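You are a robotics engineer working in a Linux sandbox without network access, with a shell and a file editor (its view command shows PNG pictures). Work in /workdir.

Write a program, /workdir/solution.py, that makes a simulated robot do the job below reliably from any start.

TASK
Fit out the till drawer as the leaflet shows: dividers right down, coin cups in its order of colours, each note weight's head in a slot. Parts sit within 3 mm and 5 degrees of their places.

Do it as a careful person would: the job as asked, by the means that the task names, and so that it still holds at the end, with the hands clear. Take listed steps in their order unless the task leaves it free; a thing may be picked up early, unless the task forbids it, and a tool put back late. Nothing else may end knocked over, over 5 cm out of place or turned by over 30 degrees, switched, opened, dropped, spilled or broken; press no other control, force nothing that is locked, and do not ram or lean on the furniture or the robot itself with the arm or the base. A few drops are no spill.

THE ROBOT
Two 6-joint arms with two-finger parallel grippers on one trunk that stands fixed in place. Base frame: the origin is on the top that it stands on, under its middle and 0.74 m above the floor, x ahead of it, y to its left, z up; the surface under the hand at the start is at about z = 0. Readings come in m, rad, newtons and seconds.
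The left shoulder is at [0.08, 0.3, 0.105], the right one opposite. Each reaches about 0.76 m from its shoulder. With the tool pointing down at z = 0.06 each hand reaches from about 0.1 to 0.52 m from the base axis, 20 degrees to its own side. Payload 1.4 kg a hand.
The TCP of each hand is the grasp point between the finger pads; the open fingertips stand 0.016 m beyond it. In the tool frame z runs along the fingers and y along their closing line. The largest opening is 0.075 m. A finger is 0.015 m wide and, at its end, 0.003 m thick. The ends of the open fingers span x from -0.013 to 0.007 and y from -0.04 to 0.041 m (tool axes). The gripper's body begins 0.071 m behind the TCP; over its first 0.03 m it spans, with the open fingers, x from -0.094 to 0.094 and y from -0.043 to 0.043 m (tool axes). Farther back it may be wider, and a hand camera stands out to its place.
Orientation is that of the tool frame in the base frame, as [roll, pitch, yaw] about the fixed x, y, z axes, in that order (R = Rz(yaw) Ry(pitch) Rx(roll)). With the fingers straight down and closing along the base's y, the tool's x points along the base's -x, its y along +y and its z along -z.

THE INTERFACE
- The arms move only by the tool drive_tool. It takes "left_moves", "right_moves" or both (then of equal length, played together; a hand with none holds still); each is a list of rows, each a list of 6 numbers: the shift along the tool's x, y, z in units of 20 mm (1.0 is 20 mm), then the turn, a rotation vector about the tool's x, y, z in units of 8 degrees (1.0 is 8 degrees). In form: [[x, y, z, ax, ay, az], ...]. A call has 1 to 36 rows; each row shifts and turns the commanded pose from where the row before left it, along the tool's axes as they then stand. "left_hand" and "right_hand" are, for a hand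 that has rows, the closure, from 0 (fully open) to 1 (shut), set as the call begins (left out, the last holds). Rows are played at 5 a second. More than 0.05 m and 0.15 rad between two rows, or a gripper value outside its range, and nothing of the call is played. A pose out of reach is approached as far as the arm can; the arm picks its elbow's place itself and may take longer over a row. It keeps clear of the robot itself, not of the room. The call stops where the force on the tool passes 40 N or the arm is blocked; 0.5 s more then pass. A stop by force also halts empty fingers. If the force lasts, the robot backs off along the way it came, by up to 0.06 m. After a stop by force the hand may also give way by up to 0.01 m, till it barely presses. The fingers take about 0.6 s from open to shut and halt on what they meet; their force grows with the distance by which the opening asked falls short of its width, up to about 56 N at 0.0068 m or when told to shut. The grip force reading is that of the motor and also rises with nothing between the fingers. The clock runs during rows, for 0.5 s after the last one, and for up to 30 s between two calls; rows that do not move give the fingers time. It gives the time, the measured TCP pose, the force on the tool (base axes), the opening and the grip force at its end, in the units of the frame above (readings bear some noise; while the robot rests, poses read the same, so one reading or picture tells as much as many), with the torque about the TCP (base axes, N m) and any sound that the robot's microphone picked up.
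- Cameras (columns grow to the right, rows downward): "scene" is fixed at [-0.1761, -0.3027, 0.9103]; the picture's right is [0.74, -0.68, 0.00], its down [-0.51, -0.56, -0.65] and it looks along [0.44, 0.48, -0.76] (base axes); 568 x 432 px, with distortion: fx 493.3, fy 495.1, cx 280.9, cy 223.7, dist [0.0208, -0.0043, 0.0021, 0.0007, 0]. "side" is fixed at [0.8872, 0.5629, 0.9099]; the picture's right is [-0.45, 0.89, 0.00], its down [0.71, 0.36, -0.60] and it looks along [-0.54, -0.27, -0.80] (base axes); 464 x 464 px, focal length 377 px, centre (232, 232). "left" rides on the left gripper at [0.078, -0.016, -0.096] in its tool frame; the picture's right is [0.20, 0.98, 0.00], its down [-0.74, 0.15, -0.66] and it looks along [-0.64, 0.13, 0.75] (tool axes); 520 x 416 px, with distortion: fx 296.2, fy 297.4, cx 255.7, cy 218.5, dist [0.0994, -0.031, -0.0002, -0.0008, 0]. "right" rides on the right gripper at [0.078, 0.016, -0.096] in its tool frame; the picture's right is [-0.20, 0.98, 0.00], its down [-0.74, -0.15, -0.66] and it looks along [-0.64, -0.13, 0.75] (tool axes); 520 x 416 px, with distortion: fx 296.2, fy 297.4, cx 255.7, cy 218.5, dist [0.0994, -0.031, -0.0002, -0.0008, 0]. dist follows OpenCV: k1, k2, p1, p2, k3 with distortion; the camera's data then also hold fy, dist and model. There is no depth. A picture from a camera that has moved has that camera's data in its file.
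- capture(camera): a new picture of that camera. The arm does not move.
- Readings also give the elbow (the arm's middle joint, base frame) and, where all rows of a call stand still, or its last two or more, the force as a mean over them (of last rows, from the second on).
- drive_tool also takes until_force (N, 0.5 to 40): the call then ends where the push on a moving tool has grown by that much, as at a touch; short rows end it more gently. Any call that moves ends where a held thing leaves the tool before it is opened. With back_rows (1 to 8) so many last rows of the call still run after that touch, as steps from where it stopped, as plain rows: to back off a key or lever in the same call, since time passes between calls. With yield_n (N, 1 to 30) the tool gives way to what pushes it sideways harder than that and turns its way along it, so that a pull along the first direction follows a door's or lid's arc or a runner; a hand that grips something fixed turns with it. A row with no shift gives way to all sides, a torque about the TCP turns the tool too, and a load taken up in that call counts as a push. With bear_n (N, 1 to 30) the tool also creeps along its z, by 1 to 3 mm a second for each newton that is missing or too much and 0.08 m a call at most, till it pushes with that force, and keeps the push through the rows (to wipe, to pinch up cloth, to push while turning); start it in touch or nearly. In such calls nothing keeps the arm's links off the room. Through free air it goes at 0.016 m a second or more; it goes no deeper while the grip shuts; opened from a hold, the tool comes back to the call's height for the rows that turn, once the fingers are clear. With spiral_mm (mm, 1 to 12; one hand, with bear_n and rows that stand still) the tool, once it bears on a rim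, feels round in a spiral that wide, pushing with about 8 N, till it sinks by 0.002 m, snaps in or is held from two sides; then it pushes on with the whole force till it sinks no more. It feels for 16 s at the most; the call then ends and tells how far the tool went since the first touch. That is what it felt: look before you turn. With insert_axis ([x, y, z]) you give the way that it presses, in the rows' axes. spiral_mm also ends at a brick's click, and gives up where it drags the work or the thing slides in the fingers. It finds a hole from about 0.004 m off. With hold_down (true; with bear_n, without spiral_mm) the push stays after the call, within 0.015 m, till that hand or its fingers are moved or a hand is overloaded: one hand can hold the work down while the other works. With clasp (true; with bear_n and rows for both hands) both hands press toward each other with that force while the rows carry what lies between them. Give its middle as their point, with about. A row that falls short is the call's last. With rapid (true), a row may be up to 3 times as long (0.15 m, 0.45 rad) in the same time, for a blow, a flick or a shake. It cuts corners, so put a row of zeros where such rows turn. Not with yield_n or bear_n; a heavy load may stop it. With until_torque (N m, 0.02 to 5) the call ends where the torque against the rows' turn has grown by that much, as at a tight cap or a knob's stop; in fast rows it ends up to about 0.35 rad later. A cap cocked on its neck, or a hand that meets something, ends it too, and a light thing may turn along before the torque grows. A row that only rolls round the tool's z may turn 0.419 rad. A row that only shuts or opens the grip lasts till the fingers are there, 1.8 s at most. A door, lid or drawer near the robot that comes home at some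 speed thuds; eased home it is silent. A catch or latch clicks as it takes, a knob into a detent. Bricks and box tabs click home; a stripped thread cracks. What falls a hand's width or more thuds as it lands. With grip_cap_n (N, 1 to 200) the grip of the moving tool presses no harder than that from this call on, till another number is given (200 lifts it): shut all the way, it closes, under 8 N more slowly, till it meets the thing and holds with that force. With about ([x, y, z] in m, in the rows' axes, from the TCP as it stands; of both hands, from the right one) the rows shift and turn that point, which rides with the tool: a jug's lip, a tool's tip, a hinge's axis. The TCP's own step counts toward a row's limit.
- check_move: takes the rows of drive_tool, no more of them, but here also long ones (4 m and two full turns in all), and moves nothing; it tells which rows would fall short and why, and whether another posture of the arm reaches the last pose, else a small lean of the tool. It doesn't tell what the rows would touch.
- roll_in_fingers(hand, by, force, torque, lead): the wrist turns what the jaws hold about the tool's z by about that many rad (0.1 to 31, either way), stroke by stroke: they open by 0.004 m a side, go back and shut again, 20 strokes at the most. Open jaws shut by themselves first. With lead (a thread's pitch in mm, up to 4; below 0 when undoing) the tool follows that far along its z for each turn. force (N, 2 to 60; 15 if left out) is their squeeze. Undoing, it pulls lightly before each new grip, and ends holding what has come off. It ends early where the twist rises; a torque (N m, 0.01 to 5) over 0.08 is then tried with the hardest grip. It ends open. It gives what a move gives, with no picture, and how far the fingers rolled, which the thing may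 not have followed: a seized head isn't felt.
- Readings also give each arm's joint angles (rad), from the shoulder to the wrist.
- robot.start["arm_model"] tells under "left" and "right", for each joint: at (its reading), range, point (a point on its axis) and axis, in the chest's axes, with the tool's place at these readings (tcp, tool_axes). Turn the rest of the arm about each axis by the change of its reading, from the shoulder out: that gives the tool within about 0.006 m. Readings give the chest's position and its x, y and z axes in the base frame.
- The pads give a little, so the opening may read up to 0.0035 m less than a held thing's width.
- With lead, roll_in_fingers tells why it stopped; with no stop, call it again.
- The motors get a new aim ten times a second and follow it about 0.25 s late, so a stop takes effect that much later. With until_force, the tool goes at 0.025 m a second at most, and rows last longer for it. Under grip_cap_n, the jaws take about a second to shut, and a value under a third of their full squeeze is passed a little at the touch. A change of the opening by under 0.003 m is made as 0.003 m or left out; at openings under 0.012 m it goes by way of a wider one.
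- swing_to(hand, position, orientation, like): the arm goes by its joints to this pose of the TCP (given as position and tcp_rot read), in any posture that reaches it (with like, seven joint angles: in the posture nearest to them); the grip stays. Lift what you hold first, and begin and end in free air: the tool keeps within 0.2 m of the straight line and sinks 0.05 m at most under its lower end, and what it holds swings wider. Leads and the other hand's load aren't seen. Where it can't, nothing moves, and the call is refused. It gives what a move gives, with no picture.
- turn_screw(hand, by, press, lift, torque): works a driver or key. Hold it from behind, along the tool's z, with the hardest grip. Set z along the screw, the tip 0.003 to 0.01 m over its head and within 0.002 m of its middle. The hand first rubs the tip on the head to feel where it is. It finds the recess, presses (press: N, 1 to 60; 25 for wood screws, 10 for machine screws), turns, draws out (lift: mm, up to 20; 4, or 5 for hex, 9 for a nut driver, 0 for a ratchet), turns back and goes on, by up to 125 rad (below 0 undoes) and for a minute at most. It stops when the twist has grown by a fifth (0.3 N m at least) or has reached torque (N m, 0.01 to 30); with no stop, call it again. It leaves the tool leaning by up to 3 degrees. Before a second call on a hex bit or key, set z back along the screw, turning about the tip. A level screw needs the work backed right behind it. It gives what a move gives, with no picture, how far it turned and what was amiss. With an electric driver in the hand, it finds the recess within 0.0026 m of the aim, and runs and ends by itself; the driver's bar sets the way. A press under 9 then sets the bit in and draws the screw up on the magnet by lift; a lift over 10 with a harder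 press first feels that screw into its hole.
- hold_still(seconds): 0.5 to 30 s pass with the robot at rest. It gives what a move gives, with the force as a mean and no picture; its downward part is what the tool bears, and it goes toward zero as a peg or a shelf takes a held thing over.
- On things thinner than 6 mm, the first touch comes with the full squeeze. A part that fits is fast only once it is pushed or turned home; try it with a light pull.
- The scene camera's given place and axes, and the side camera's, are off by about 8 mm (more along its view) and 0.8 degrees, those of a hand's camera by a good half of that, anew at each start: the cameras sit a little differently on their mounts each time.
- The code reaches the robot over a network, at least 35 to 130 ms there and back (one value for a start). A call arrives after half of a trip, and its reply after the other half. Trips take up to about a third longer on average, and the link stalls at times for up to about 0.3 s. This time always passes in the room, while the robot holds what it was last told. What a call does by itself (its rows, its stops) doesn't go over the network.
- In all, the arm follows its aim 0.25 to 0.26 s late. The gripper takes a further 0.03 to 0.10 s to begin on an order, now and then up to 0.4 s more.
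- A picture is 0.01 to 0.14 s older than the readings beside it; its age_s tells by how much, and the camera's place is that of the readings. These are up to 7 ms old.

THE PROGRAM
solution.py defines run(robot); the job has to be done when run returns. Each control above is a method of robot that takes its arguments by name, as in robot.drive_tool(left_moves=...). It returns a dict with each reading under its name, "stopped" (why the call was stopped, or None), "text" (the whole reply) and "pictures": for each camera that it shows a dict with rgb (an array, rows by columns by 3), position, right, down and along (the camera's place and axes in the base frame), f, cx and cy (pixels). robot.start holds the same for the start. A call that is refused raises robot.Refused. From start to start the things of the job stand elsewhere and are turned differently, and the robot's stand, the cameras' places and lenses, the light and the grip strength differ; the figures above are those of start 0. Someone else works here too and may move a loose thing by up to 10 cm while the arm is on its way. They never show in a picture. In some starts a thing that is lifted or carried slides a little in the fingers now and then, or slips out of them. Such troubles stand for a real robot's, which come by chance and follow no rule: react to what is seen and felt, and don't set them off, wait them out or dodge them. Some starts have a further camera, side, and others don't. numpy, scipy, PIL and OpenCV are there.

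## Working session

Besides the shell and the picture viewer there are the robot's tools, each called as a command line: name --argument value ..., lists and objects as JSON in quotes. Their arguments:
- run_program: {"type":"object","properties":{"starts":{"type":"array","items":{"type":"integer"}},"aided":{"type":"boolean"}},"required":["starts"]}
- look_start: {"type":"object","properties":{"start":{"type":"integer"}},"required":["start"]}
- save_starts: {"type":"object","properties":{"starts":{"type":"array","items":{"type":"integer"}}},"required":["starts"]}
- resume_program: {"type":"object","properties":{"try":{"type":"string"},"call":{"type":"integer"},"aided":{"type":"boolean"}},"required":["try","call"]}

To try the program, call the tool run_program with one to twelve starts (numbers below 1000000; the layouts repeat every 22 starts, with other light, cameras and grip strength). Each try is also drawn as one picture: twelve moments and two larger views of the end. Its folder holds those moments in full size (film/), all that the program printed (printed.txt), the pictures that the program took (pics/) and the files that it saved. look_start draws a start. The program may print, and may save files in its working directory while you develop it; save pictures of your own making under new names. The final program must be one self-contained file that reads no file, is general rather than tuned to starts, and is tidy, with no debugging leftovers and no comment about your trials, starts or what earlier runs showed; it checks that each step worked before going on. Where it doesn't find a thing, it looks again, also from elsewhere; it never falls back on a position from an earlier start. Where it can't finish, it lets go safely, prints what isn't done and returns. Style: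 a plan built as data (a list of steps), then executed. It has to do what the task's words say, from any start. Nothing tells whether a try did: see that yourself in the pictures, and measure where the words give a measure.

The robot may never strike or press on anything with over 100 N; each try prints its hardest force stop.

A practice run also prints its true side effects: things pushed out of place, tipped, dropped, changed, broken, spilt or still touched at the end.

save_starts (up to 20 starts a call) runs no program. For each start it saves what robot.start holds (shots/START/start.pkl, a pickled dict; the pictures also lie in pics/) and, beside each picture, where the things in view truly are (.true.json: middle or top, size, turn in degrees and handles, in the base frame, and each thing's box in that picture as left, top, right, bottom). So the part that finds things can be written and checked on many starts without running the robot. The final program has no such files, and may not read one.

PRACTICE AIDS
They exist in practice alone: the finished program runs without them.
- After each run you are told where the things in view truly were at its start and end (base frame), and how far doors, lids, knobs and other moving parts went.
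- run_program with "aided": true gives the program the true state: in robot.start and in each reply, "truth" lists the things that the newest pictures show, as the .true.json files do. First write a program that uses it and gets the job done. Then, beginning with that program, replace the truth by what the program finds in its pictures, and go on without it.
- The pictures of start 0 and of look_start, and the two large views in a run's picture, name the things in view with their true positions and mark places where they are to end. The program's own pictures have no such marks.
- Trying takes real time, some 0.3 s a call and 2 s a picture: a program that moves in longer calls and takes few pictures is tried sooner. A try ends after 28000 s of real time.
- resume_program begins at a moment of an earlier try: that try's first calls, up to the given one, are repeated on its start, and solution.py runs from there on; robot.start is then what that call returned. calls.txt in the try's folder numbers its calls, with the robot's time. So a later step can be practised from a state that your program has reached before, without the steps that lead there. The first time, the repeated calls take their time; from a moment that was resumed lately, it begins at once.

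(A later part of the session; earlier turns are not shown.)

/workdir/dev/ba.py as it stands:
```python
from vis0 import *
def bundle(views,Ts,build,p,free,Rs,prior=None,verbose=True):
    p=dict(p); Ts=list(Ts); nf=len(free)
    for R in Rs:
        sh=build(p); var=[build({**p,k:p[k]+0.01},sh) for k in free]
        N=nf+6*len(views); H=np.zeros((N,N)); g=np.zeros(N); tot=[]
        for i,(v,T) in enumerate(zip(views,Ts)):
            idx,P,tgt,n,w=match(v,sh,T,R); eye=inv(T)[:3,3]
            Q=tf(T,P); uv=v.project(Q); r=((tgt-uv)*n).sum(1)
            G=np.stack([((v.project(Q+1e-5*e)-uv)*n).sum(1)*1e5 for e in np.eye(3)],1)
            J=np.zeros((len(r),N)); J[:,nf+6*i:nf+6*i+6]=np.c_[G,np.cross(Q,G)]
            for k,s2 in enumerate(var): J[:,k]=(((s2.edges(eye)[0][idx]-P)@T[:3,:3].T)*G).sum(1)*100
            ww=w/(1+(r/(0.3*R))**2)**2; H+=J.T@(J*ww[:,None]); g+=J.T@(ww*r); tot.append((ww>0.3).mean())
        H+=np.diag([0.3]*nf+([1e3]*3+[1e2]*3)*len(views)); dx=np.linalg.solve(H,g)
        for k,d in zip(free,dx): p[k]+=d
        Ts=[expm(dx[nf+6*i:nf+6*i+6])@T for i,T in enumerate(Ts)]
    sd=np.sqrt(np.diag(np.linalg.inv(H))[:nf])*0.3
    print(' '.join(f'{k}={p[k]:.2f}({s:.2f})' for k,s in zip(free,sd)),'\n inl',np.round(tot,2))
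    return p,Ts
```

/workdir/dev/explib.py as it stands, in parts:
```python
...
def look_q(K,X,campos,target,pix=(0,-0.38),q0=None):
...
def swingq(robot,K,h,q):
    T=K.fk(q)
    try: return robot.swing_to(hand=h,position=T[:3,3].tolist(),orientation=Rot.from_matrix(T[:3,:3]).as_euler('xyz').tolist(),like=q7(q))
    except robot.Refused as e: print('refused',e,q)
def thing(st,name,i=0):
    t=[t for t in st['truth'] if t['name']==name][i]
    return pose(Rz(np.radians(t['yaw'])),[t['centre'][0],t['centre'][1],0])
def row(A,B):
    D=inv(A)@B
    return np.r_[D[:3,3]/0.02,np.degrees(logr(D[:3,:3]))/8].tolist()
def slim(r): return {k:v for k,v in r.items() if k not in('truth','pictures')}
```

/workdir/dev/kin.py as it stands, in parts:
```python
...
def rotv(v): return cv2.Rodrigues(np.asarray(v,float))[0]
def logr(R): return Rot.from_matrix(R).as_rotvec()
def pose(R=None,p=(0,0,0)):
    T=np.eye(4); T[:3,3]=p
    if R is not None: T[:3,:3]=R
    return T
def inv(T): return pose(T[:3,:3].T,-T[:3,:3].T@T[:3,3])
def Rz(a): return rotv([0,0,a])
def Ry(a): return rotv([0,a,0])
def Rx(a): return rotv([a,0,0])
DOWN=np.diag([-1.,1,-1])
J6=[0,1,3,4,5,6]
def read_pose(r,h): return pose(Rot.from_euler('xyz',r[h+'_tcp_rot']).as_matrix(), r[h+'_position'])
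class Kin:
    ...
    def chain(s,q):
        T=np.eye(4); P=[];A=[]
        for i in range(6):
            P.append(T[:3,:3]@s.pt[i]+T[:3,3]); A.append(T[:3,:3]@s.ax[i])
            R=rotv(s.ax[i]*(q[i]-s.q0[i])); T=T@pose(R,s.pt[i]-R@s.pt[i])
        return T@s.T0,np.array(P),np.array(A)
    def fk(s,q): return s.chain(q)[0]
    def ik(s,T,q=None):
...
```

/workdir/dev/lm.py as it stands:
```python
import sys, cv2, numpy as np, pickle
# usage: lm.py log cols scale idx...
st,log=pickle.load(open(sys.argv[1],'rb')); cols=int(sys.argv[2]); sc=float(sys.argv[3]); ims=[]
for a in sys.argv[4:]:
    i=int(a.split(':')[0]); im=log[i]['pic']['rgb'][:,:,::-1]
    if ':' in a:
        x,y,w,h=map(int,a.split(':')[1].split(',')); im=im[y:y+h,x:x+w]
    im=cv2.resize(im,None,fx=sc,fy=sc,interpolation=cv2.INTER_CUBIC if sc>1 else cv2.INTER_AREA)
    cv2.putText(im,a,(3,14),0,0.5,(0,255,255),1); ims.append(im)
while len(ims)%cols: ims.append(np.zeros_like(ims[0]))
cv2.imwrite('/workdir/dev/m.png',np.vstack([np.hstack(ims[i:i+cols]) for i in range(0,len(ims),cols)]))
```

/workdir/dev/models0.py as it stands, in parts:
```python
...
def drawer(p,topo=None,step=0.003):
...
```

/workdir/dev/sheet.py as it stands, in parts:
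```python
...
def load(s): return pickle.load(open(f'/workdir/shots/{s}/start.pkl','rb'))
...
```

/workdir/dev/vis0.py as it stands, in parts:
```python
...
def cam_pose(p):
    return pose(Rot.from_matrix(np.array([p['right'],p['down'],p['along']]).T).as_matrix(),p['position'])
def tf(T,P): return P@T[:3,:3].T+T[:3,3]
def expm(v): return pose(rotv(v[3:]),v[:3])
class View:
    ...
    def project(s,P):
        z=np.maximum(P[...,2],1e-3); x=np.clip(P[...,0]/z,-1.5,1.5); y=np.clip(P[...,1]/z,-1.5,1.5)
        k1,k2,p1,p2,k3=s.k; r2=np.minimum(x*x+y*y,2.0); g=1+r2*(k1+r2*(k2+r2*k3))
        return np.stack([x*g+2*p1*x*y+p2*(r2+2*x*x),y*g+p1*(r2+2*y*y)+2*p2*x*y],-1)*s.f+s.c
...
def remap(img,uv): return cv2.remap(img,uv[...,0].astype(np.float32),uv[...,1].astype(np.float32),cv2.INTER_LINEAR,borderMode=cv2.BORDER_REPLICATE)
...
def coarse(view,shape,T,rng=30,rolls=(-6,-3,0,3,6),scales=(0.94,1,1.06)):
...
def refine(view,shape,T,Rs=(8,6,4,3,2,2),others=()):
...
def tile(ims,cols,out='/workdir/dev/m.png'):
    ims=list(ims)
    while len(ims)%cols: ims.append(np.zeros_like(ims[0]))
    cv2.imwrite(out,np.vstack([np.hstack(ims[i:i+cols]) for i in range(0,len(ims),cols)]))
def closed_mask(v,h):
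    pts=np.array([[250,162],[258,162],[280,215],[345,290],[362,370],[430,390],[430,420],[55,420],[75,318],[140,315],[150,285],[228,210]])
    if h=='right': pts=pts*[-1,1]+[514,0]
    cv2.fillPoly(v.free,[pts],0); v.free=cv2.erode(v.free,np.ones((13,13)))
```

```bash
cd /workdir/dev; python3 -c "import matplotlib" ; cat > plot.py <<'E'
import numpy as np, cv2
COL=[(200,0,0),(0,0,220),(0,150,0),(0,140,255),(160,0,160),(120,120,0)]
def plot(series,title='',w=420,h=260,line=True):
    im=np.full((h,w,3),255,np.uint8); X=np.concatenate([s[0] for s in series]); Y=np.concatenate([s[1] for s in series])
    x0,x1,y0,y1=X.min(),X.max()+1e-9,Y.min(),Y.max()+1e-9
    f=lambda x,y:(int(45+(x-x0)/(x1-x0)*(w-55)),int(h-20-(y-y0)/(y1-y0)*(h-40)))
    for t in np.linspace(0,1,5):
        y=y0+t*(y1-y0); cv2.line(im,f(x0,y),f(x1,y),(225,)*3); cv2.putText(im,f'{y:.3g}',(0,f(x0,y)[1]+4),0,0.35,(0,0,0))
        x=x0+t*(x1-x0); cv2.line(im,f(x,y0),f(x,y1),(225,)*3); cv2.putText(im,f'{x:.3g}',(f(x,y0)[0]-15,h-4),0,0.35,(0,0,0))
    for c,(x,y) in zip(COL,series):
        p=np.array([f(a,b) for a,b in zip(x,y)])
        if line: cv2.polylines(im,[p],False,c,1,cv2.LINE_AA)
        for a in p: cv2.circle(im,tuple(a),2,c,-1)
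    cv2.putText(im,title,(50,13),0,0.45,(0,0,0)); return im
E
cat > id1.py <<'E'
from vis0 import *; from models0 import drawer,DP; from plot import plot
st,log=pickle.load(open('/workdir/runs/006_start0/log.pkl','rb')); K=Kin(st,'left')
X=inv(read_pose(st,'left'))@cam_pose(st['pictures']['left'])
W=pose(Rz(np.radians(-95)),[0.343,0.311,0])@pose(None,[0,0.013,0]); sh=drawer(DP)
E=np.eye(4); out=[]
for i,l in enumerate(log):
    v=View(l['pic']); closed_mask(v,'left'); T=E@inv(v.T)@W
    if i==0: T=coarse(v,sh,T,40)[0]
    T,H,inl,rms=refine(v,sh,T,(6,4,3,2,2)); E=T@inv(inv(v.T)@W)
    q=np.array(l['r']['left_joint angles'])[J6]
    qr=K.ik(v.T@inv(X),q)[0]; qt=K.ik(W@inv(T)@inv(X),q)[0]
    out.append((l['tag'],l['qc'],q,qr,qt,inl,l['r']['left_ft_force']+l['r']['left_ft_torque']))
pickle.dump(out,open('id1.pkl','wb'))
ims=[]
for j in range(6):
    o=[x for x in out if x[0]==j]; qc=np.array([x[1] for x in o]); qr=np.array([x[3] for x in o]); qt=np.array([x[4] for x in o]); q0=out[0][1]
    ims.append(plot([((qc-q0)[:,j]*1e3,(qr-q0)[:,j]*1e3),((qc-q0)[:,j]*1e3,(qt-q0)[:,j]*1e3)],f'j{j} read(blue), true(red) vs cmd'))
    print(j,np.mean([x[5] for x in o]).round(2),'true-read mean',(qt-qr).mean(0)*1e3,'sd',(qt-qr).std(0)*1e3)
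    print('   ',np.round((qr-q0)[:,j]*1e3,1).tolist())
tile(ims,3)
E
time python3 id1.py
```

```text
0 0.62 true-read mean [ 16.3972  22.1485 -37.2517  44.5997  28.3619  -5.1801] sd [3.3574 0.4213 0.6286 0.5907 0.4086 1.218 ]
    [4.0, 5.6, 6.7, 11.4, 15.0, 17.9, 22.6, 26.5, 33.1, 32.3, 29.2, 28.0, 26.5, 25.7, 22.0, 19.2, 13.4, 11.1, 7.0, 1.3, 0.7, -3.4, -8.1, -11.5, -15.8, -18.4, -24.2, -23.9, -23.7, -21.6, -19.0, -17.5, -16.7, -10.4, -9.2, -5.2]
1 0.62 true-read mean [ 13.6015  22.0118 -37.5773  44.8987  28.6205  -4.7861] sd [0.6899 0.5677 1.6868 1.4064 0.4576 0.525 ]
    [7.0, 7.5, 8.1, 8.5, 8.4, 8.4, 12.9, 22.4, 22.7, 22.4, 22.0, 22.1, 22.2, 21.7, 21.5, 21.5, 21.2, 20.1, 19.8, 5.0, 5.2, 3.8, 3.9, -6.3, -6.2, -6.3, -16.9, -17.0, -16.2, -16.3, -16.8, -16.1, -16.2, -16.2, -15.6, -15.5]
2 0.63 true-read mean [ 13.499   21.1059 -36.8242  44.5092  28.178   -5.1464] sd [0.4289 0.559  0.8564 0.4301 0.5004 0.4384]
    [-5.6, -3.0, -0.9, 6.3, 8.6, 17.4, 16.7, 23.8, 27.4, 27.4, 27.2, 26.8, 26.8, 26.3, 26.3, 26.2, 22.9, 22.4, 17.3, 14.8, 5.2, 4.0, -9.1, -9.2, -9.6, -18.4, -19.0, -18.9, -18.5, -18.5, -18.6, -17.7, -18.0, -18.1, -14.9, -13.0]
3 0.63 true-read mean [ 13.1482  20.8161 -36.5967  43.7124  27.6937  -5.7027] sd [1.019  1.7194 2.6673 1.2331 0.6767 1.398 ]
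    [3.6, 11.3, 22.1, 32.9, 46.8, 59.7, 73.1, 81.5, 93.4, 91.6, 91.1, 80.8, 71.2, 60.1, 44.6, 33.0, 23.5, 10.7, 1.1, -14.8, -24.7, -35.3, -47.2, -62.8, -69.3, -86.2, -93.3, -93.3, -93.8, -89.2, -74.0, -60.1, -47.2, -35.4, -23.7, -12.2]
4 0.61 true-read mean [ 13.036   20.5582 -35.954   43.4395  26.7107  -5.8032] sd [1.7587 0.7209 1.7134 2.1307 1.9181 1.6737]
    [7.7, 13.2, 21.1, 36.0, 48.6, 60.5, 72.8, 84.8, 96.3, 95.9, 94.0, 83.3, 71.8, 60.7, 43.8, 38.1, 20.3, 14.3, 1.0, -15.1, -26.3, -38.3, -50.1, -61.3, -72.6, -83.9, -94.6, -93.8, -91.5, -85.4, -75.4, -55.3, -49.0, -39.4, -19.5, -13.2]
5 0.62 true-read mean [ 13.5928  21.2147 -36.8507  44.1384  25.5865  -5.3429] sd [0.8789 0.734  0.8166 0.4358 0.9735 1.3141]
    [4.7, 15.0, 26.0, 37.3, 46.8, 59.4, 73.8, 84.6, 94.3, 93.3, 92.7, 84.9, 71.6, 56.8, 49.3, 33.4, 22.4, 11.9, -4.0, -12.7, -27.4, -38.1, -46.8, -65.0, -68.1, -82.4, -98.7, -97.9, -96.4, -82.2, -69.0, -57.9, -45.3, -33.3, -22.9, -11.8]Traceback (most recent call last):
  File "<string>", line 1, in <module>
    import matplotlib
ModuleNotFoundError: No module named 'matplotlib'

real	0m21.925s
user	0m20.686s
sys	0m0.410s
```

View /workdir/dev/m.png

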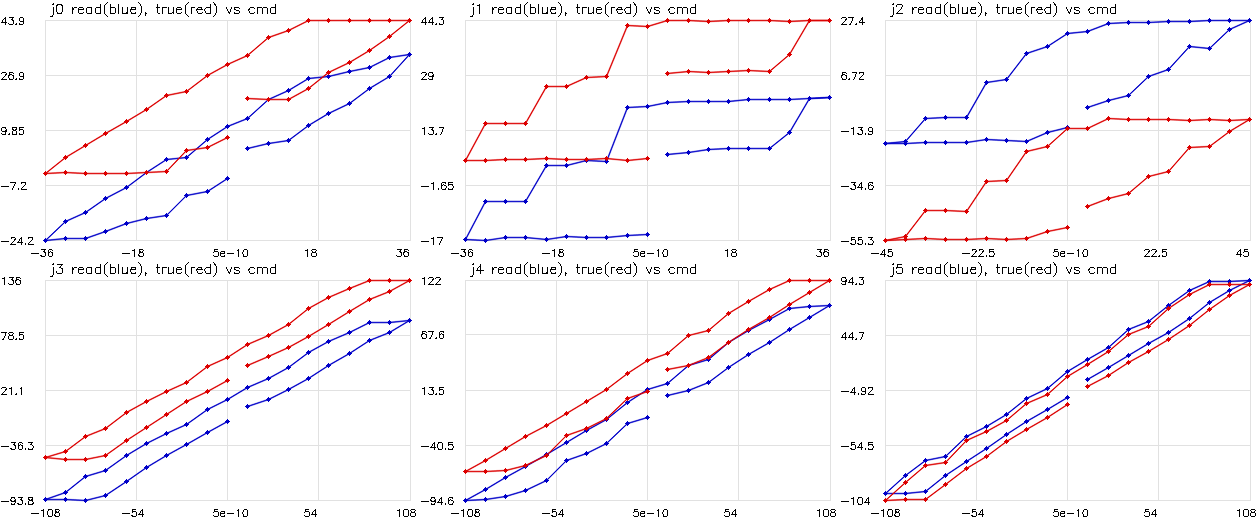

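```bash
cd /workdir
cat > dev/exp4.py <<'E'
def run(robot):
    st=robot.start; h='left'; K=Kin(st,h); log=[]
    robot.drive_tool(left_moves=[[0,0,-.5,0,0,0]]*2,left_hand=1.0)
    D=thing(st,'till drawer')
    T=pose(Ry(-0.05)@DOWN,D[:3,3]+[0.0,0.03,0.10]); q0,e=K.ik(T); print(q0,e)
    swingq(robot,K,h,q0); Tc=K.fk(q0)
    def go(qs,tag,n=0):
        nonlocal Tc
        rows=[]
        for q in qs:
            T=K.fk(q); rows.append(row(Tc,T)); Tc=T
        r=robot.drive_tool(left_moves=rows+[[0]*6]*n)
        log.append(dict(tag=tag,h=h,qc=q.copy(),r=slim(r)))
    go([q0],'0',2)
    q=q0.copy(); s=np.array([1,1,1,1.5,1.5,1.5])*1e-3
    for d in [1]*45+[-1]*70:
        q=q+d*s*[1,1,-1,1,1,1]; go([q],'fine')
    qa=K.ik(pose(None,[0,0,0.025])@T,q0)[0]
    for n in (2,6):
        for k in range(10):
            go([qa+[0.02,0,0,0,0.03,0.03]],'back',1)
            go([qa+[0.02,0,0,0,0.03,0.03]+(q0-qa-[0.02,0,0,0,0.03,0.03])*(i+1)/n for i in range(n)],f'rep{n}',0)
    rng=np.random.default_rng(0); A=np.array([16,36,36,26,26,26])*1e-3
    for k in range(16):
        qq=q0+rng.normal(size=6)*0.004
        go([qq+A*a*(-1)**i for i,a in enumerate(np.linspace(1,0,12))],'degauss')
    for k in range(4): go([qq],'still',2)
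    pickle.dump((st,log),open('log.pkl','wb'))
E
cat dev/kin.py dev/explib.py dev/exp4.py > solution.py
```

```text
(no output)
```

run_program --starts '[1]' --aided true

```text
start 1: the program crashed; ended at 150 s after 159 calls; force stops 0; side effects: none; picture: runs/007_start1/film.png
truly, at the start (base frame, m): till drawer middle [0.29, 0.308, 0.033], turned -88.0 degrees; long divider middle [0.395, 0.706, 0.029], turned 11.0 degrees; short divider middle [0.404, 0.657, 0.029], turned 11.0 degrees; short divider middle [0.414, 0.607, 0.029], turned 11.0 degrees; short divider middle [0.423, 0.558, 0.029], turned 11.0 degrees; coin cup middle [0.396, -0.077, 0.019], turned 171.0 degrees; coin cup middle [0.173, 0.043, 0.019], turned 117.0 degrees; coin cup middle [0.158, -0.121, 0.019], turned -32.0 degrees; coin cup middle [0.361, 0.057, 0.019], turned -95.0 degrees; note weight middle [0.475, 0.159, 0.021], turned -8.0 degrees; note weight middle [0.47, 0.017, 0.021], turned -90.0 degrees; note weight middle [0.625, -0.03, 0.021], turned -107.0 degrees; note weight middle [0.464, -0.175, 0.021], turned 101.0 degrees; till drawer leaflet middle [0.633, 0.259, 0.133], turned -93.0 degrees; divider rack middle [0.409, 0.632, 0.009], turned -79.0 degrees
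truly, at the end (base frame, m): till drawer middle [0.29, 0.308, 0.033], turned -88.0 degrees; long divider middle [0.395, 0.706, 0.029], turned 11.0 degrees; short divider middle [0.404, 0.657, 0.029], turned 11.0 degrees; short divider middle [0.414, 0.607, 0.029], turned 11.0 degrees; short divider middle [0.423, 0.558, 0.029], turned 11.0 degrees; coin cup middle [0.396, -0.077, 0.019], turned 171.0 degrees; coin cup middle [0.173, 0.043, 0.019], turned 117.0 degrees; coin cup middle [0.158, -0.121, 0.019], turned -32.0 degrees; coin cup middle [0.361, 0.057, 0.019], turned -95.0 degrees; note weight middle [0.475, 0.159, 0.021], turned -8.0 degrees; note weight middle [0.47, 0.017, 0.021], turned -90.0 degrees; note weight middle [0.625, -0.03, 0.021], turned -107.0 degrees; note weight middle [0.464, -0.175, 0.021], turned 101.0 degrees; divider rack middle [0.409, 0.632, 0.009], turned -79.0 degrees; till drawer leaflet middle [0.633, 0.259, 0.133], turned -93.0 degrees
[-0.1429 -0.0229  1.9405  1.1746  1.5636 -0.1428] 4.864485094883636e-07
Traceback (most recent call last):
  File "solution.py", line 95, in run
    go([qq+A*a*(-1)**i for i,a in enumerate(np.linspace(1,0,12))],'degauss')
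    ~~^^^^^^^^^^^^^^^^^^^^^^^^^^^^^^^^^^^^^^^^^^^^^^^^^^^^^^^^^^^^^^^^^^^^^^
  File "solution.py", line 81, in go
    r=robot.drive_tool(left_moves=rows+[[0]*6]*n)
Refused: row 2 steps farther than a row can; nothing moved
```

```bash
cd /workdir; sed -i 's/A=np.array(\[16,36,36,26,26,26\])\*1e-3/A=np.array([14,30,-30,22,22,22])*1e-3/' dev/exp4.py; python3 - <<'E'
s=open('/workdir/dev/exp4.py').read()
s=s.replace("go([qq+A*a*(-1)**i for i,a in enumerate(np.linspace(1,0,12))],'degauss')","go([qq+A*a*np.sin(i*np.pi/2) for i,a in enumerate(np.linspace(1.1,0,21))],'degauss')")
s=s.replace("    go([q0],'0',2)\n","    go([q0],'0',2)\n    import atexit; atexit.register(lambda: pickle.dump((st,log),open('log.pkl','wb')))\n")
open('/workdir/dev/exp4.py','w').write(s)
E
cat dev/kin.py dev/explib.py dev/exp4.py > solution.py
```

```text
(no output)
```

run_program --starts '[1]' --aided true

```text
start 1: the program ran to its end; ended at 231 s after 178 calls; force stops 0; side effects: none; picture: runs/008_start1/film.png
truly, at the start (base frame, m): till drawer middle [0.29, 0.308, 0.033], turned -88.0 degrees; long divider middle [0.395, 0.706, 0.029], turned 11.0 degrees; short divider middle [0.404, 0.657, 0.029], turned 11.0 degrees; short divider middle [0.414, 0.607, 0.029], turned 11.0 degrees; short divider middle [0.423, 0.558, 0.029], turned 11.0 degrees; coin cup middle [0.396, -0.077, 0.019], turned 171.0 degrees; coin cup middle [0.173, 0.043, 0.019], turned 117.0 degrees; coin cup middle [0.158, -0.121, 0.019], turned -32.0 degrees; coin cup middle [0.361, 0.057, 0.019], turned -95.0 degrees; note weight middle [0.475, 0.159, 0.021], turned -8.0 degrees; note weight middle [0.47, 0.017, 0.021], turned -90.0 degrees; note weight middle [0.625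, -0.03, 0.021], turned -107.0 degrees; note weight middle [0.464, -0.175, 0.021], turned 101.0 degrees; till drawer leaflet middle [0.633, 0.259, 0.133], turned -93.0 degrees; divider rack middle [0.409, 0.632, 0.009], turned -79.0 degrees
truly, at the end (base frame, m): till drawer middle [0.29, 0.308, 0.033], turned -88.0 degrees; long divider middle [0.395, 0.706, 0.029], turned 11.0 degrees; short divider middle [0.404, 0.657, 0.029], turned 11.0 degrees; short divider middle [0.414, 0.607, 0.029], turned 11.0 degrees; short divider middle [0.423, 0.558, 0.029], turned 11.0 degrees; coin cup middle [0.396, -0.077, 0.019], turned 171.0 degrees; coin cup middle [0.173, 0.043, 0.019], turned 117.0 degrees; coin cup middle [0.158, -0.121, 0.019], turned -32.0 degrees; coin cup middle [0.361, 0.057, 0.019], turned -95.0 degrees; note weight middle [0.475, 0.159, 0.021], turned -8.0 degrees; note weight middle [0.47, 0.017, 0.021], turned -90.0 degrees; note weight middle [0.625, -0.03, 0.021], turned -107.0 degrees; note weight middle [0.464, -0.175, 0.021], turned 101.0 degrees; divider rack middle [0.409, 0.632, 0.009], turned -79.0 degrees; till drawer leaflet middle [0.633, 0.259, 0.133], turned -93.0 degrees
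[-0.1429 -0.0229  1.9405  1.1746  1.5636 -0.1428] 4.864485094883636e-07
```

```bash
cd /workdir/dev; cat > id2.py <<'E'
from vis0 import *; from plot import plot
import glob
st,log=pickle.load(open(sorted(glob.glob('/workdir/runs/*/log.pkl'))[-1],'rb')); K=Kin(st,'left')
qc=np.array([l['qc'] for l in log]); q=np.array([np.array(l['r']['left_joint angles'])[J6] for l in log]); tag=np.array([l['tag'] for l in log])
P=np.array([l['r']['left_position'] for l in log]); Pc=np.array([K.fk(x)[:3,3] for x in qc])
tau=[]
for l,x in zip(log,q):
    F,Pt,A=K.chain(x); J=np.vstack([np.cross(A,F[:3,3]-Pt).T,A.T]); tau.append(J.T@np.r_[l['r']['left_ft_force'],l['r']['left_ft_torque']])
tau=np.array(tau); m=tag=='fine'; ims=[]
for j in range(6):
    ims.append(plot([((qc-qc[0])[m,j]*1e3,(q-qc)[m,j]*1e3)],f'j{j} q-qc vs cmd'))
    a=np.polyfit((qc-q)[:,j],tau[:,j],1); print(j,'kp',a,'res',np.std(np.polyval(a,(qc-q)[:,j])-tau[:,j]))
tile(ims,3)
for t in('rep2','rep6','degauss','still'):
    m=tag==t; print(t,'q-qc mean',(q-qc)[m].mean(0)*1e3,'sd',(q-qc)[m].std(0)*1e3,'pos',(P-Pc)[m].mean(0)*1e3,(P-Pc)[m].std(0)*1e3)
print(np.round((q-qc)[tag=='rep6']*1e3))
E
python3 id2.py
```

```text
0 kp [-20.1136  -0.0066] res 0.15450827565702874
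1 kp [14.1594  0.0548] res 0.2191439200704472
2 kp [-59.68    -0.0275] res 0.3695962839226403
3 kp [22.9364 -0.0171] res 0.3716493095521989
4 kp [ 6.3612 -0.0221] res 0.09080203563457025
5 kp [-4.1062  0.0041] res 0.04770571111698
rep2 q-qc mean [  4.3995  -6.5103 -15.4791  23.3617  13.4117   9.9777] sd [1.0247 0.9165 2.1909 1.5492 1.     2.358 ] pos [-1.6796  0.5601  5.3603] [0.26   0.2764 0.4128]
rep6 q-qc mean [  3.5995  -6.1103 -10.4791  10.5617  11.8117   5.9777] sd [1.1    1.     1.0954 1.8868 1.7436 2.2271] pos [0.1304 1.0601 3.9203] [0.3466 0.3611 0.3124]
degauss q-qc mean [-3.1006  6.5458  5.3267 -7.5549  0.3527 -9.0903] sd [1.5726 1.1629 1.6394 1.2515 1.7388 1.5122] pos [ 0.2003  1.4116 -2.8602] [0.2888 0.3077 0.3489]
still q-qc mean [-5.9509  7.592   5.2521 -7.6964 -2.5875 -9.3481] sd [0. 0. 0. 0. 0. 0.] pos [-0.1639  1.7884 -3.2442] [0. 0. 0.]
[[  3.  -7. -11.  12.  14.   9.]
 [  2.  -5. -11.  14.   9.   3.]
 [  3.  -7. -10.  10.  12.   9.]
 [  5.  -7.  -8.   8.  14.   9.]
 [  3.  -5. -11.   8.  10.   5.]
 [  5.  -7. -10.  12.  12.   7.]
 [  3.  -5. -11.  10.   9.   5.]
 [  5.  -5. -10.   8.  10.   5.]
 [  5.  -5. -10.  10.  12.   7.]
 [  3.  -7.  -8.  10.  12.   3.]]
```

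View /workdir/dev/m.png

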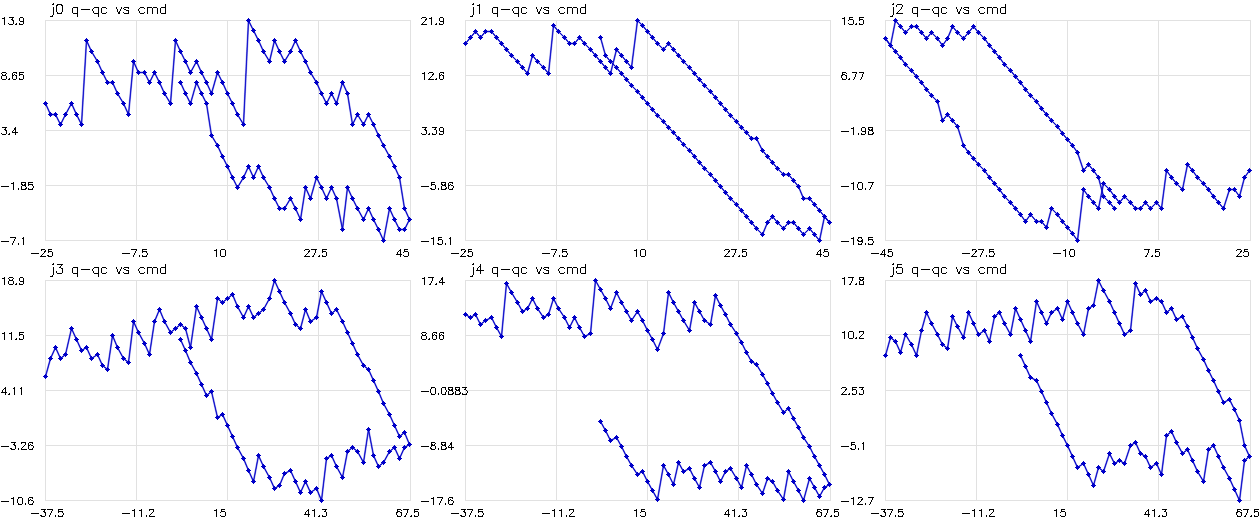

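```bash
cd /workdir
cat > dev/exp5.py <<'E'
def run(robot):
    st=robot.start; K={h:Kin(st,h) for h in('left','right')}
    X={h:inv(read_pose(st,h))@cam_pose(st['pictures'][h]) for h in K}
    log=[]
    import atexit; atexit.register(lambda: pickle.dump((st,log),open('log.pkl','wb')))
    robot.drive_tool(left_moves=[[0,0,-.5,0,0,0]]*3,left_hand=1.0,right_moves=[[0,0,-.5,0,0,0]]*3,right_hand=1.0)
    def snap(h,q,tag):
        r=swingq(robot,K[h],h,q)
        if r is None: return
        r=robot.hold_still(seconds=0.5)
        p=robot.capture(camera=h)
        log.append(dict(tag=tag,h=h,qc=q,r=slim(r),pic=p['pictures'][h]))
    def view(h,target,off,tag):
        q,c=look_q(K[h],X[h],np.array(target)+off,target); snap(h,q,tag)
    D=thing(st,'till drawer'); P=lambda T,p:(T@np.r_[p,1])[:3]; rng=np.random.default_rng(1)
    for h,sg in(('left',1),('right',-1)):
        n=0
        while n<22:
            p=D[:3,3]+[rng.uniform(-.12,.1),rng.uniform(-.12,.18)*sg,rng.uniform(.11,.16)]
            t=rng.normal(size=2)*0.25
            q,e=K[h].ik(pose(rotv([t[0],t[1],0])@Rz(rng.uniform(-2.5,2.5))@DOWN,p))
            C=K[h].fk(q)@X[h]
            d=C[:3,:3]@[0,-0.3,1]; hit=C[:3,3]-d*(C[2,3]-0.04)/d[2]
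            if e>1e-4 or (np.minimum(q-K[h].lim[:,0],K[h].lim[:,1]-q)<0.08).any() or C[2,3]<0.17 or np.linalg.norm(hit[:2]-D[:2,3])>0.17 or (K[h].chain(q)[1][:,0]>0.45).any(): continue
            snap(h,q,'cal'); n+=1
        swingq(robot,K[h],h,K[h].q0+[-0.3,-0.3,0.1,0,0,0])
    for i in range(4):
        W=thing(st,'note weight',i); t=P(W,[0,0,0.02])
        if np.hypot(t[0]-0.06,t[1]+0.3)>0.47: continue
        for off in [(-0.09,0,0.09),(-0.01,-0.09,0.09),(-0.04,-0.02,0.14)]: view('right',t,off,f'weight{i}')
    swingq(robot,K['right'],'right',K['right'].q0+[-0.3,-0.3,0.1,0,0,0])
    for k,(yaw,cl) in enumerate([(0,1.0),(0,0.0),(-90,0.0),(-90,0.85),(-140,0.6)]):
        q,e=K['left'].ik(pose(Rz(np.radians(yaw))@DOWN,[0.28,0.12,0.13])); swingq(robot,K['left'],'left',q)
        robot.drive_tool(left_moves=[[0]*6]*5,left_hand=cl)
        view('right',[0.30,0.12,0.2],[0,-0.27,0.02],'hand')
        log[-1]['lp']=robot.capture(camera='left')['pictures']['left']
    print([(i,l['tag']) for i,l in enumerate(log) if l['tag']!='cal'])
E
cat dev/kin.py dev/explib.py dev/exp5.py > solution.py
```

```text
(no output)
```

run_program --starts '[11]' --aided true

```text
start 11: the program ran to its end; ended at 172 s after 202 calls; force stops 0; side effects: none; picture: runs/009_start11/film.png
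truly, at the start (base frame, m): till drawer middle [0.267, 0.002, 0.033], turned -82.0 degrees; long divider middle [0.259, 0.411, 0.029], turned -7.0 degrees; short divider middle [0.253, 0.362, 0.029], turned -7.0 degrees; short divider middle [0.246, 0.312, 0.029], turned -7.0 degrees; short divider middle [0.24, 0.263, 0.029], turned -7.0 degrees; coin cup middle [0.29, -0.448, 0.019], turned -28.0 degrees; coin cup middle [0.026, -0.133, 0.019], turned -100.0 degrees; coin cup middle [0.111, -0.489, 0.019], turned 80.0 degrees; coin cup middle [0.246, -0.273, 0.019], turned 163.0 degrees; note weight middle [0.434, -0.252, 0.021], turned -91.0 degrees; note weight middle [0.361, -0.362, 0.021], turned -107.0 degrees; note weight middle [0.513, -0.371, 0.021], turned 133.0 degrees; note weight middle [0.433, -0.49, 0.021], turned 95.0 degrees; divider rack middle [0.249, 0.337, 0.009], turned -97.0 degrees; till drawer leaflet middle [0.563, 0.011, 0.133], turned -87.0 degrees
truly, at the end (base frame, m): till drawer middle [0.267, 0.002, 0.033], turned -82.0 degrees; long divider middle [0.259, 0.411, 0.029], turned -7.0 degrees; short divider middle [0.253, 0.362, 0.029], turned -7.0 degrees; short divider middle [0.246, 0.312, 0.029], turned -7.0 degrees; short divider middle [0.24, 0.263, 0.029], turned -7.0 degrees; coin cup middle [0.29, -0.448, 0.019], turned -28.0 degrees; coin cup middle [0.026, -0.133, 0.019], turned -100.0 degrees; coin cup middle [0.111, -0.489, 0.019], turned 80.0 degrees; coin cup middle [0.246, -0.273, 0.019], turned 163.0 degrees; note weight middle [0.434, -0.252, 0.021], turned -91.0 degrees; note weight middle [0.361, -0.362, 0.021], turned -107.0 degrees; note weight middle [0.513, -0.371, 0.021], turned 133.0 degrees;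 note weight middle [0.433, -0.49, 0.021], turned 95.0 degrees; divider rack middle [0.249, 0.337, 0.009], turned -97.0 degrees; till drawer leaflet middle [0.563, 0.011, 0.133], turned -87.0 degrees
[(44, 'weight0'), (45, 'weight0'), (46, 'weight0'), (47, 'weight1'), (48, 'weight1'), (49, 'weight1'), (50, 'weight2'), (51, 'weight2'), (52, 'weight2'), (53, 'weight3'), (54, 'weight3'), (55, 'weight3'), (56, 'hand'), (57, 'hand'), (58, 'hand'), (59, 'hand'), (60, 'hand')]
```

```bash
cd /workdir/dev; cat > cal1.py <<'E'
from vis0 import *; from models0 import drawer,DP
from scipy.optimize import least_squares
st,log=pickle.load(open('/workdir/runs/009_start11/log.pkl','rb'))
W=pose(Rz(np.radians(-82)),[0.267,0.002,0])@pose(None,[0,0.013,0]); sh=drawer(DP)
data={}
for h in('left','right'):
    K=Kin(st,h); X=inv(read_pose(st,h))@cam_pose(st['pictures'][h]); L=[]; print(X)
    for l in log:
        if l['tag']!='cal' or l['h']!=h: continue
        v=View(l['pic']); closed_mask(v,h); T=inv(v.T)@W
        T=coarse(v,sh,T,44,scales=(0.94,.97,1,1.03,1.06))[0]; T,H,inl,rms=refine(v,sh,T)
        q=K.ik(v.T@inv(X),np.array(l['r'][h+'_joint angles'])[J6])[0]
        L.append((q,l['qc'],T,H,inl,v.T))
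    data[h]=(K,X,L)
pickle.dump((W,data),open('cal1.pkl','wb'))
E
python3 cal1.py; cat > cal2.py <<'E'
from vis0 import *
from scipy.optimize import least_squares
W,data=pickle.load(open('cal1.pkl','rb'))
def grav(K,q):
    T,P,A=K.chain(q); ms=[(1.47,(P[1]+P[2])/2,2),(0.98,(P[2]+P[3])/2,3),(0.47,(P[3]+P[4])/2,4),(0.4,P[5],5),(0.9,tf(T,np.array([-0.03,0,-0.1])),6)]
    return np.array([sum(np.cross(c-P[j],[0,0,-9.81*m])@A[j] for m,c,n in ms if j<n) for j in range(6)])
for h,(K,X,L) in data.items():
    print(h,np.round([l[4] for l in L],2))
    G=[grav(K,l[0]) for l in L]
    for mode in range(4):
        def res(x,raw=False):
            out=[]
            for (q,qc,T,H,inl,_),g in zip(L,G):
                qq=q+x[:6]+(mode>0)*x[15:21]*g+(mode>1)*x[21:27]*np.where(np.abs(g)>0.15,np.sign(g),np.tanh((qc-q)/0.004))+(mode>2)*x[27:33]*(q-K.q0)
                C=K.fk(qq)@X@expm(x[6:12]); Cm=W@expm([x[12],x[13],0,0,0,x[14]])@inv(T); Cm=Cm@inv(X); C=C@inv(X)
                out.append(np.r_[(C[:3,3]-Cm[:3,3])*1e3,np.degrees(logr(C[:3,:3]@Cm[:3,:3].T))*4])
            if raw: return np.array(out)
            return np.r_[np.ravel(out),x[:6]/0.05,x[6:9]/0.004,x[9:12]/0.008,x[12:14]/0.003,x[14]/0.01,x[15:21]/0.02,x[21:27]/0.01,x[27:33]/0.02]
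        s=least_squares(res,np.zeros(33),loss='cauchy',f_scale=1.5,x_scale=0.01); r=res(s.x,True)
        print(mode,'med',np.median(np.abs(r),0)*1.48*[1,1,1,.25,.25,.25],'\n  off',s.x[:6]*1e3,'he',s.x[6:12]*1e3,'\n  ',np.round(s.x[12:]*1e3,1))
    print(np.round(np.abs(r).max(1),1))
E
python3 cal2.py; python3 lm.py ../runs/009_start11/log.pkl 3 1.1 56 57 58 59 60 46
```

```text
[[ 0.2025 -0.7389 -0.6427  0.0781]
 [ 0.9793  0.1525  0.1332 -0.0164]
 [-0.0005 -0.6564  0.7544 -0.0965]
 [ 0.      0.      0.      1.    ]]
[[-0.202  -0.7399 -0.6416  0.0789]
 [ 0.9794 -0.1525 -0.1325  0.0154]
 [ 0.0002 -0.6552  0.7555 -0.0957]
 [ 0.      0.      0.      1.    ]]
left [0.57 0.54 0.59 0.64 0.3  0.62 0.34 0.64 0.56 0.45 0.51 0.2  0.56 0.51 0.59 0.51 0.27 0.46 0.58 0.7  0.38 0.57]
0 med [0.9787 1.2587 1.8793 0.4451 0.4429 0.3067] 
  off [ -0.27    12.2296  -1.4307  22.6449  22.2437 -54.29  ] he [ 0.506   4.5384 -6.3816  0.6676 -0.1624  0.7324] 
   [-3.2 -3.6  3.9  0.   0.   0.   0.   0.   0.   0.   0.   0.   0.   0.   0.   0.   0.   0.   0.   0.   0. ]
1 med [0.5435 0.7406 1.6294 0.3871 0.1474 0.3419] 
  off [  2.0062   0.753  -64.2568  22.2003  25.7564 -51.8942] he [ 0.4424  4.4001 -6.0454  3.2065 -1.4183 -0.32  ] 
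   [-3.2 -4.2  3.6 -0.   1.2 11.   6.5  3.2 -0.3  0.   0.   0.   0.   0.   0.   0.   0.   0.   0.   0.   0. ]
2 med [0.6435 0.5084 1.5848 0.3016 0.1819 0.2472] 
  off [  2.8169   2.4277 -65.0084  23.6523  26.6216 -51.3329] he [ 0.6385  4.2853 -5.8338  2.4006 -1.7677 -0.7407] 
   [-3.  -4.1  3.5 -0.   1.2 11.   4.6  5.8  1.4 -2.4  0.1 -1.5  0.6 -1.7 -0.3  0.   0.   0.   0.   0.   0. ]
3 med [0.578  0.4882 1.9499 0.3293 0.1837 0.1466] 
  off [ -0.2785   1.093  -51.5803  20.3362  25.6098 -51.3392] he [ 0.8333  4.5902 -6.014   2.4647 -0.6009  0.1222] 
   [-4.2 -4.9  3.  -0.   0.6 10.5 -1.5  8.6  2.7 -2.7  0.  -1.4  1.9 -1.6  0.3  4.   1.1 -7.5 -5.8  2.7 -1.3]
[1.2 1.4 1.3 0.8 6.7 1.9 6.7 0.8 2.9 0.5 1.6 6.9 0.5 1.2 1.5 0.7 9.6 8.3 1.9 2.  5.1 5.6]
right [0.57 0.43 0.64 0.42 0.57 0.58 0.58 0.56 0.67 0.51 0.59 0.66 0.38 0.58 0.7  0.53 0.47 0.48 0.64 0.36 0.75 0.58]
0 med [0.8246 0.735  1.1552 0.2763 0.3092 0.2199] 
  off [-11.9496   6.4086   6.3801  31.2755   4.4282 -19.1577] he [ 2.8368  1.2397 -8.6196 -2.5177  3.793   0.7758] 
   [ 1.8 -5.9 -3.3  0.   0.   0.   0.   0.   0.   0.   0.   0.   0.   0.   0.   0.   0.   0.   0.   0.   0. ]
1 med [0.5551 0.9282 1.0964 0.3352 0.2178 0.2386] 
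  off [-12.042    9.9009 -46.5     35.7243   5.5415 -18.8969] he [ 2.4212 -0.6247 -6.7326 -1.5933  4.412   1.2728] 
   [ 1.5 -4.8 -3.6  0.  -0.5  7.  10.3 12.5 -2.7  0.   0.   0.   0.   0.   0.   0.   0.   0.   0.   0.   0. ]
2 med [0.4835 0.6787 1.0732 0.3181 0.2222 0.1279] 
  off [-10.9995   9.5931 -45.6535  34.8244   5.0921 -18.9862] he [ 2.5092 -0.2068 -6.6525 -1.9453  4.2895  1.176 ] 
   [ 1.4 -4.5 -3.8  0.  -0.4  7.3  6.6 11.9 -8.3 -4.   0.4 -1.3  1.8  0.3 -0.5  0.   0.   0.   0.   0.   0. ]
3 med [0.5174 0.6946 1.1047 0.3313 0.1725 0.1076] 
  off [ -9.2347  -4.2072 -39.3399  34.928    5.7685 -18.9768] he [ 2.468   0.2026 -6.8843 -2.5903  4.852   1.5383] 
   [  1.4  -4.4  -3.4  -0.    1.1   6.2  12.7   2.6  -9.5  -4.1  -0.2  -1.2   1.6   0.   -0.9  -1.8 -13.1   1.7  12.1  -7.    1.6]
[ 3.8  6.6  0.5 12.7  0.6  1.5  2.3  1.2  0.6  1.1  1.   1.   6.   0.8  0.6  1.5  1.8  2.5  1.2  9.1  1.7  0.6]
```

View /workdir/dev/m.png

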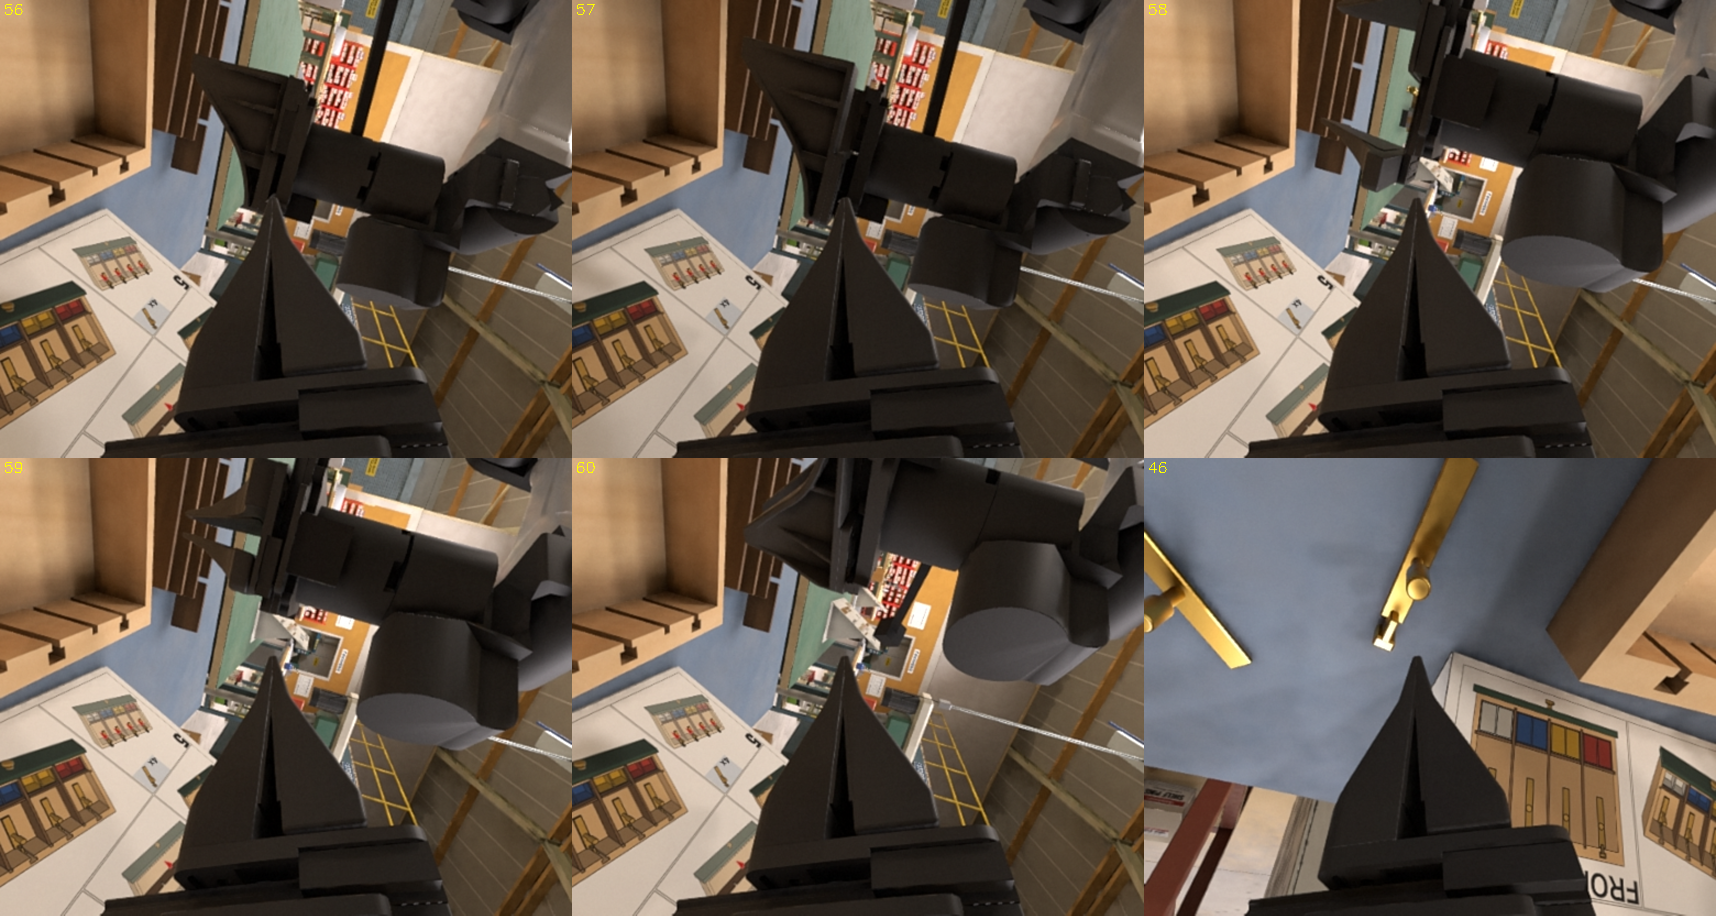

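```bash
cd /workdir/dev
cat > t.py <<'E'
from vis0 import *
st,log=pickle.load(open('/workdir/runs/008_start1/log.pkl','rb')); K=Kin(st,'left')
for l in log:
    if l['tag']=='degauss':
        q=K.ik(read_pose(l['r'],'left'),l['qc'])[0]; print(np.round((q-l['qc'])*1e3,1))
# finger outline
import cal2 as c
E
sed -i 's/for mode in range(4):/for mode in (1,):/; s/^    print(np.round(np.abs(r).max(1),1))/    CAL[h]=s.x/; s/^for h,(K,X,L) in data.items():/CAL={}\nfor h,(K,X,L) in data.items():/' cal2.py
cat >> t.py <<'E'
st,log=pickle.load(open('/workdir/runs/009_start11/log.pkl','rb'))
def true_tool(h,pic,r):
    K,X,L=c.data[h]; x=c.CAL[h]; q=K.ik(cam_pose(pic)@inv(X),np.array(r[h+'_joint angles'])[J6])[0]
    T=inv(c.W@expm([x[12],x[13],0,0,0,x[14]]))@K.fk(q+x[:6]+x[15:21]*c.grav(K,q))
    return T,T@X@expm(x[6:12])
ims=[]
for i,plane,val in((56,1,-0.004),(58,0,0),(59,0,0)):
    l=log[i]; C=true_tool('right',l['pic'],l['r'])[1]; T=true_tool('left',l['lp'],l['r'])[0]; v=View(l['pic'])
    a=np.arange(-0.14,0.11,0.0004) if plane==1 else np.arange(-0.125,0.125,0.0004); z=np.arange(-0.2,0.04,0.0004); A,Z=np.meshgrid(a,z)
    P=np.stack([A,A*0+val,Z],-1) if plane==1 else np.stack([A*0+val,A,Z],-1)
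    im=remap(v.rgb,v.project(tf(inv(C)@T,P)))[:,:,::-1]; im=(255*(im/255.)**0.6).astype(np.uint8)
    for t in np.arange(-0.2,0.13,0.02):
        x=int((t-a[0])/0.0004); y=int((t-z[0])/0.0004); col=(0,0,255) if abs(t)<1e-6 else (0,200,0)
        im[::4,x:x+1]=col if 0<=x<im.shape[1] else 0; 
        if 0<=y<im.shape[0]: im[y,::4]=col; cv2.putText(im,f'{t*1e3:.0f}',(0,y),0,0.4,(0,255,255))
        cv2.putText(im,f'{t*1e3:.0f}',(x,595),0,0.4,(0,255,255))
    ims.append(im[:600,:625])
tile(ims,3)
E
python3 t.py | grep -v "^ \|^left\|^right\|med"
```

```text
[-1.9  6.8  3.2 -6.4  2.1 -8.5]
[ -4.8   6.9   4.2  -8.    2.2 -10.3]
[ -3.8   6.6   2.7  -6.2   0.1 -10.1]
[ -3.7   8.2   3.8  -6.7   0.8 -11.2]
[ -5.1   6.4   6.   -7.8  -0.6 -11.9]
[ -4.1   7.6   2.6  -5.8  -1.2 -11.2]
[ -5.7   6.6   5.3  -7.6   0.  -10.8]
[-4.8  5.4  5.8 -8.6 -1.5 -8.9]
[-3.2  6.   6.7 -8.8  2.2 -7.3]
[-3.   8.6  4.  -7.9  0.2 -7.1]
[-5.5  6.2  5.4 -6.8 -1.7 -9.8]
[-4.8  8.2  6.1 -8.  -1.4 -9.8]
[ -2.2   7.4   5.7  -7.1  -0.5 -10.6]
[-2.9  5.3  9.1 -9.2 -1.  -9. ]
[ -2.8   4.2   9.1 -10.9   1.1  -8.1]
[ -7.1   6.    7.6  -9.   -2.  -10.8]
```

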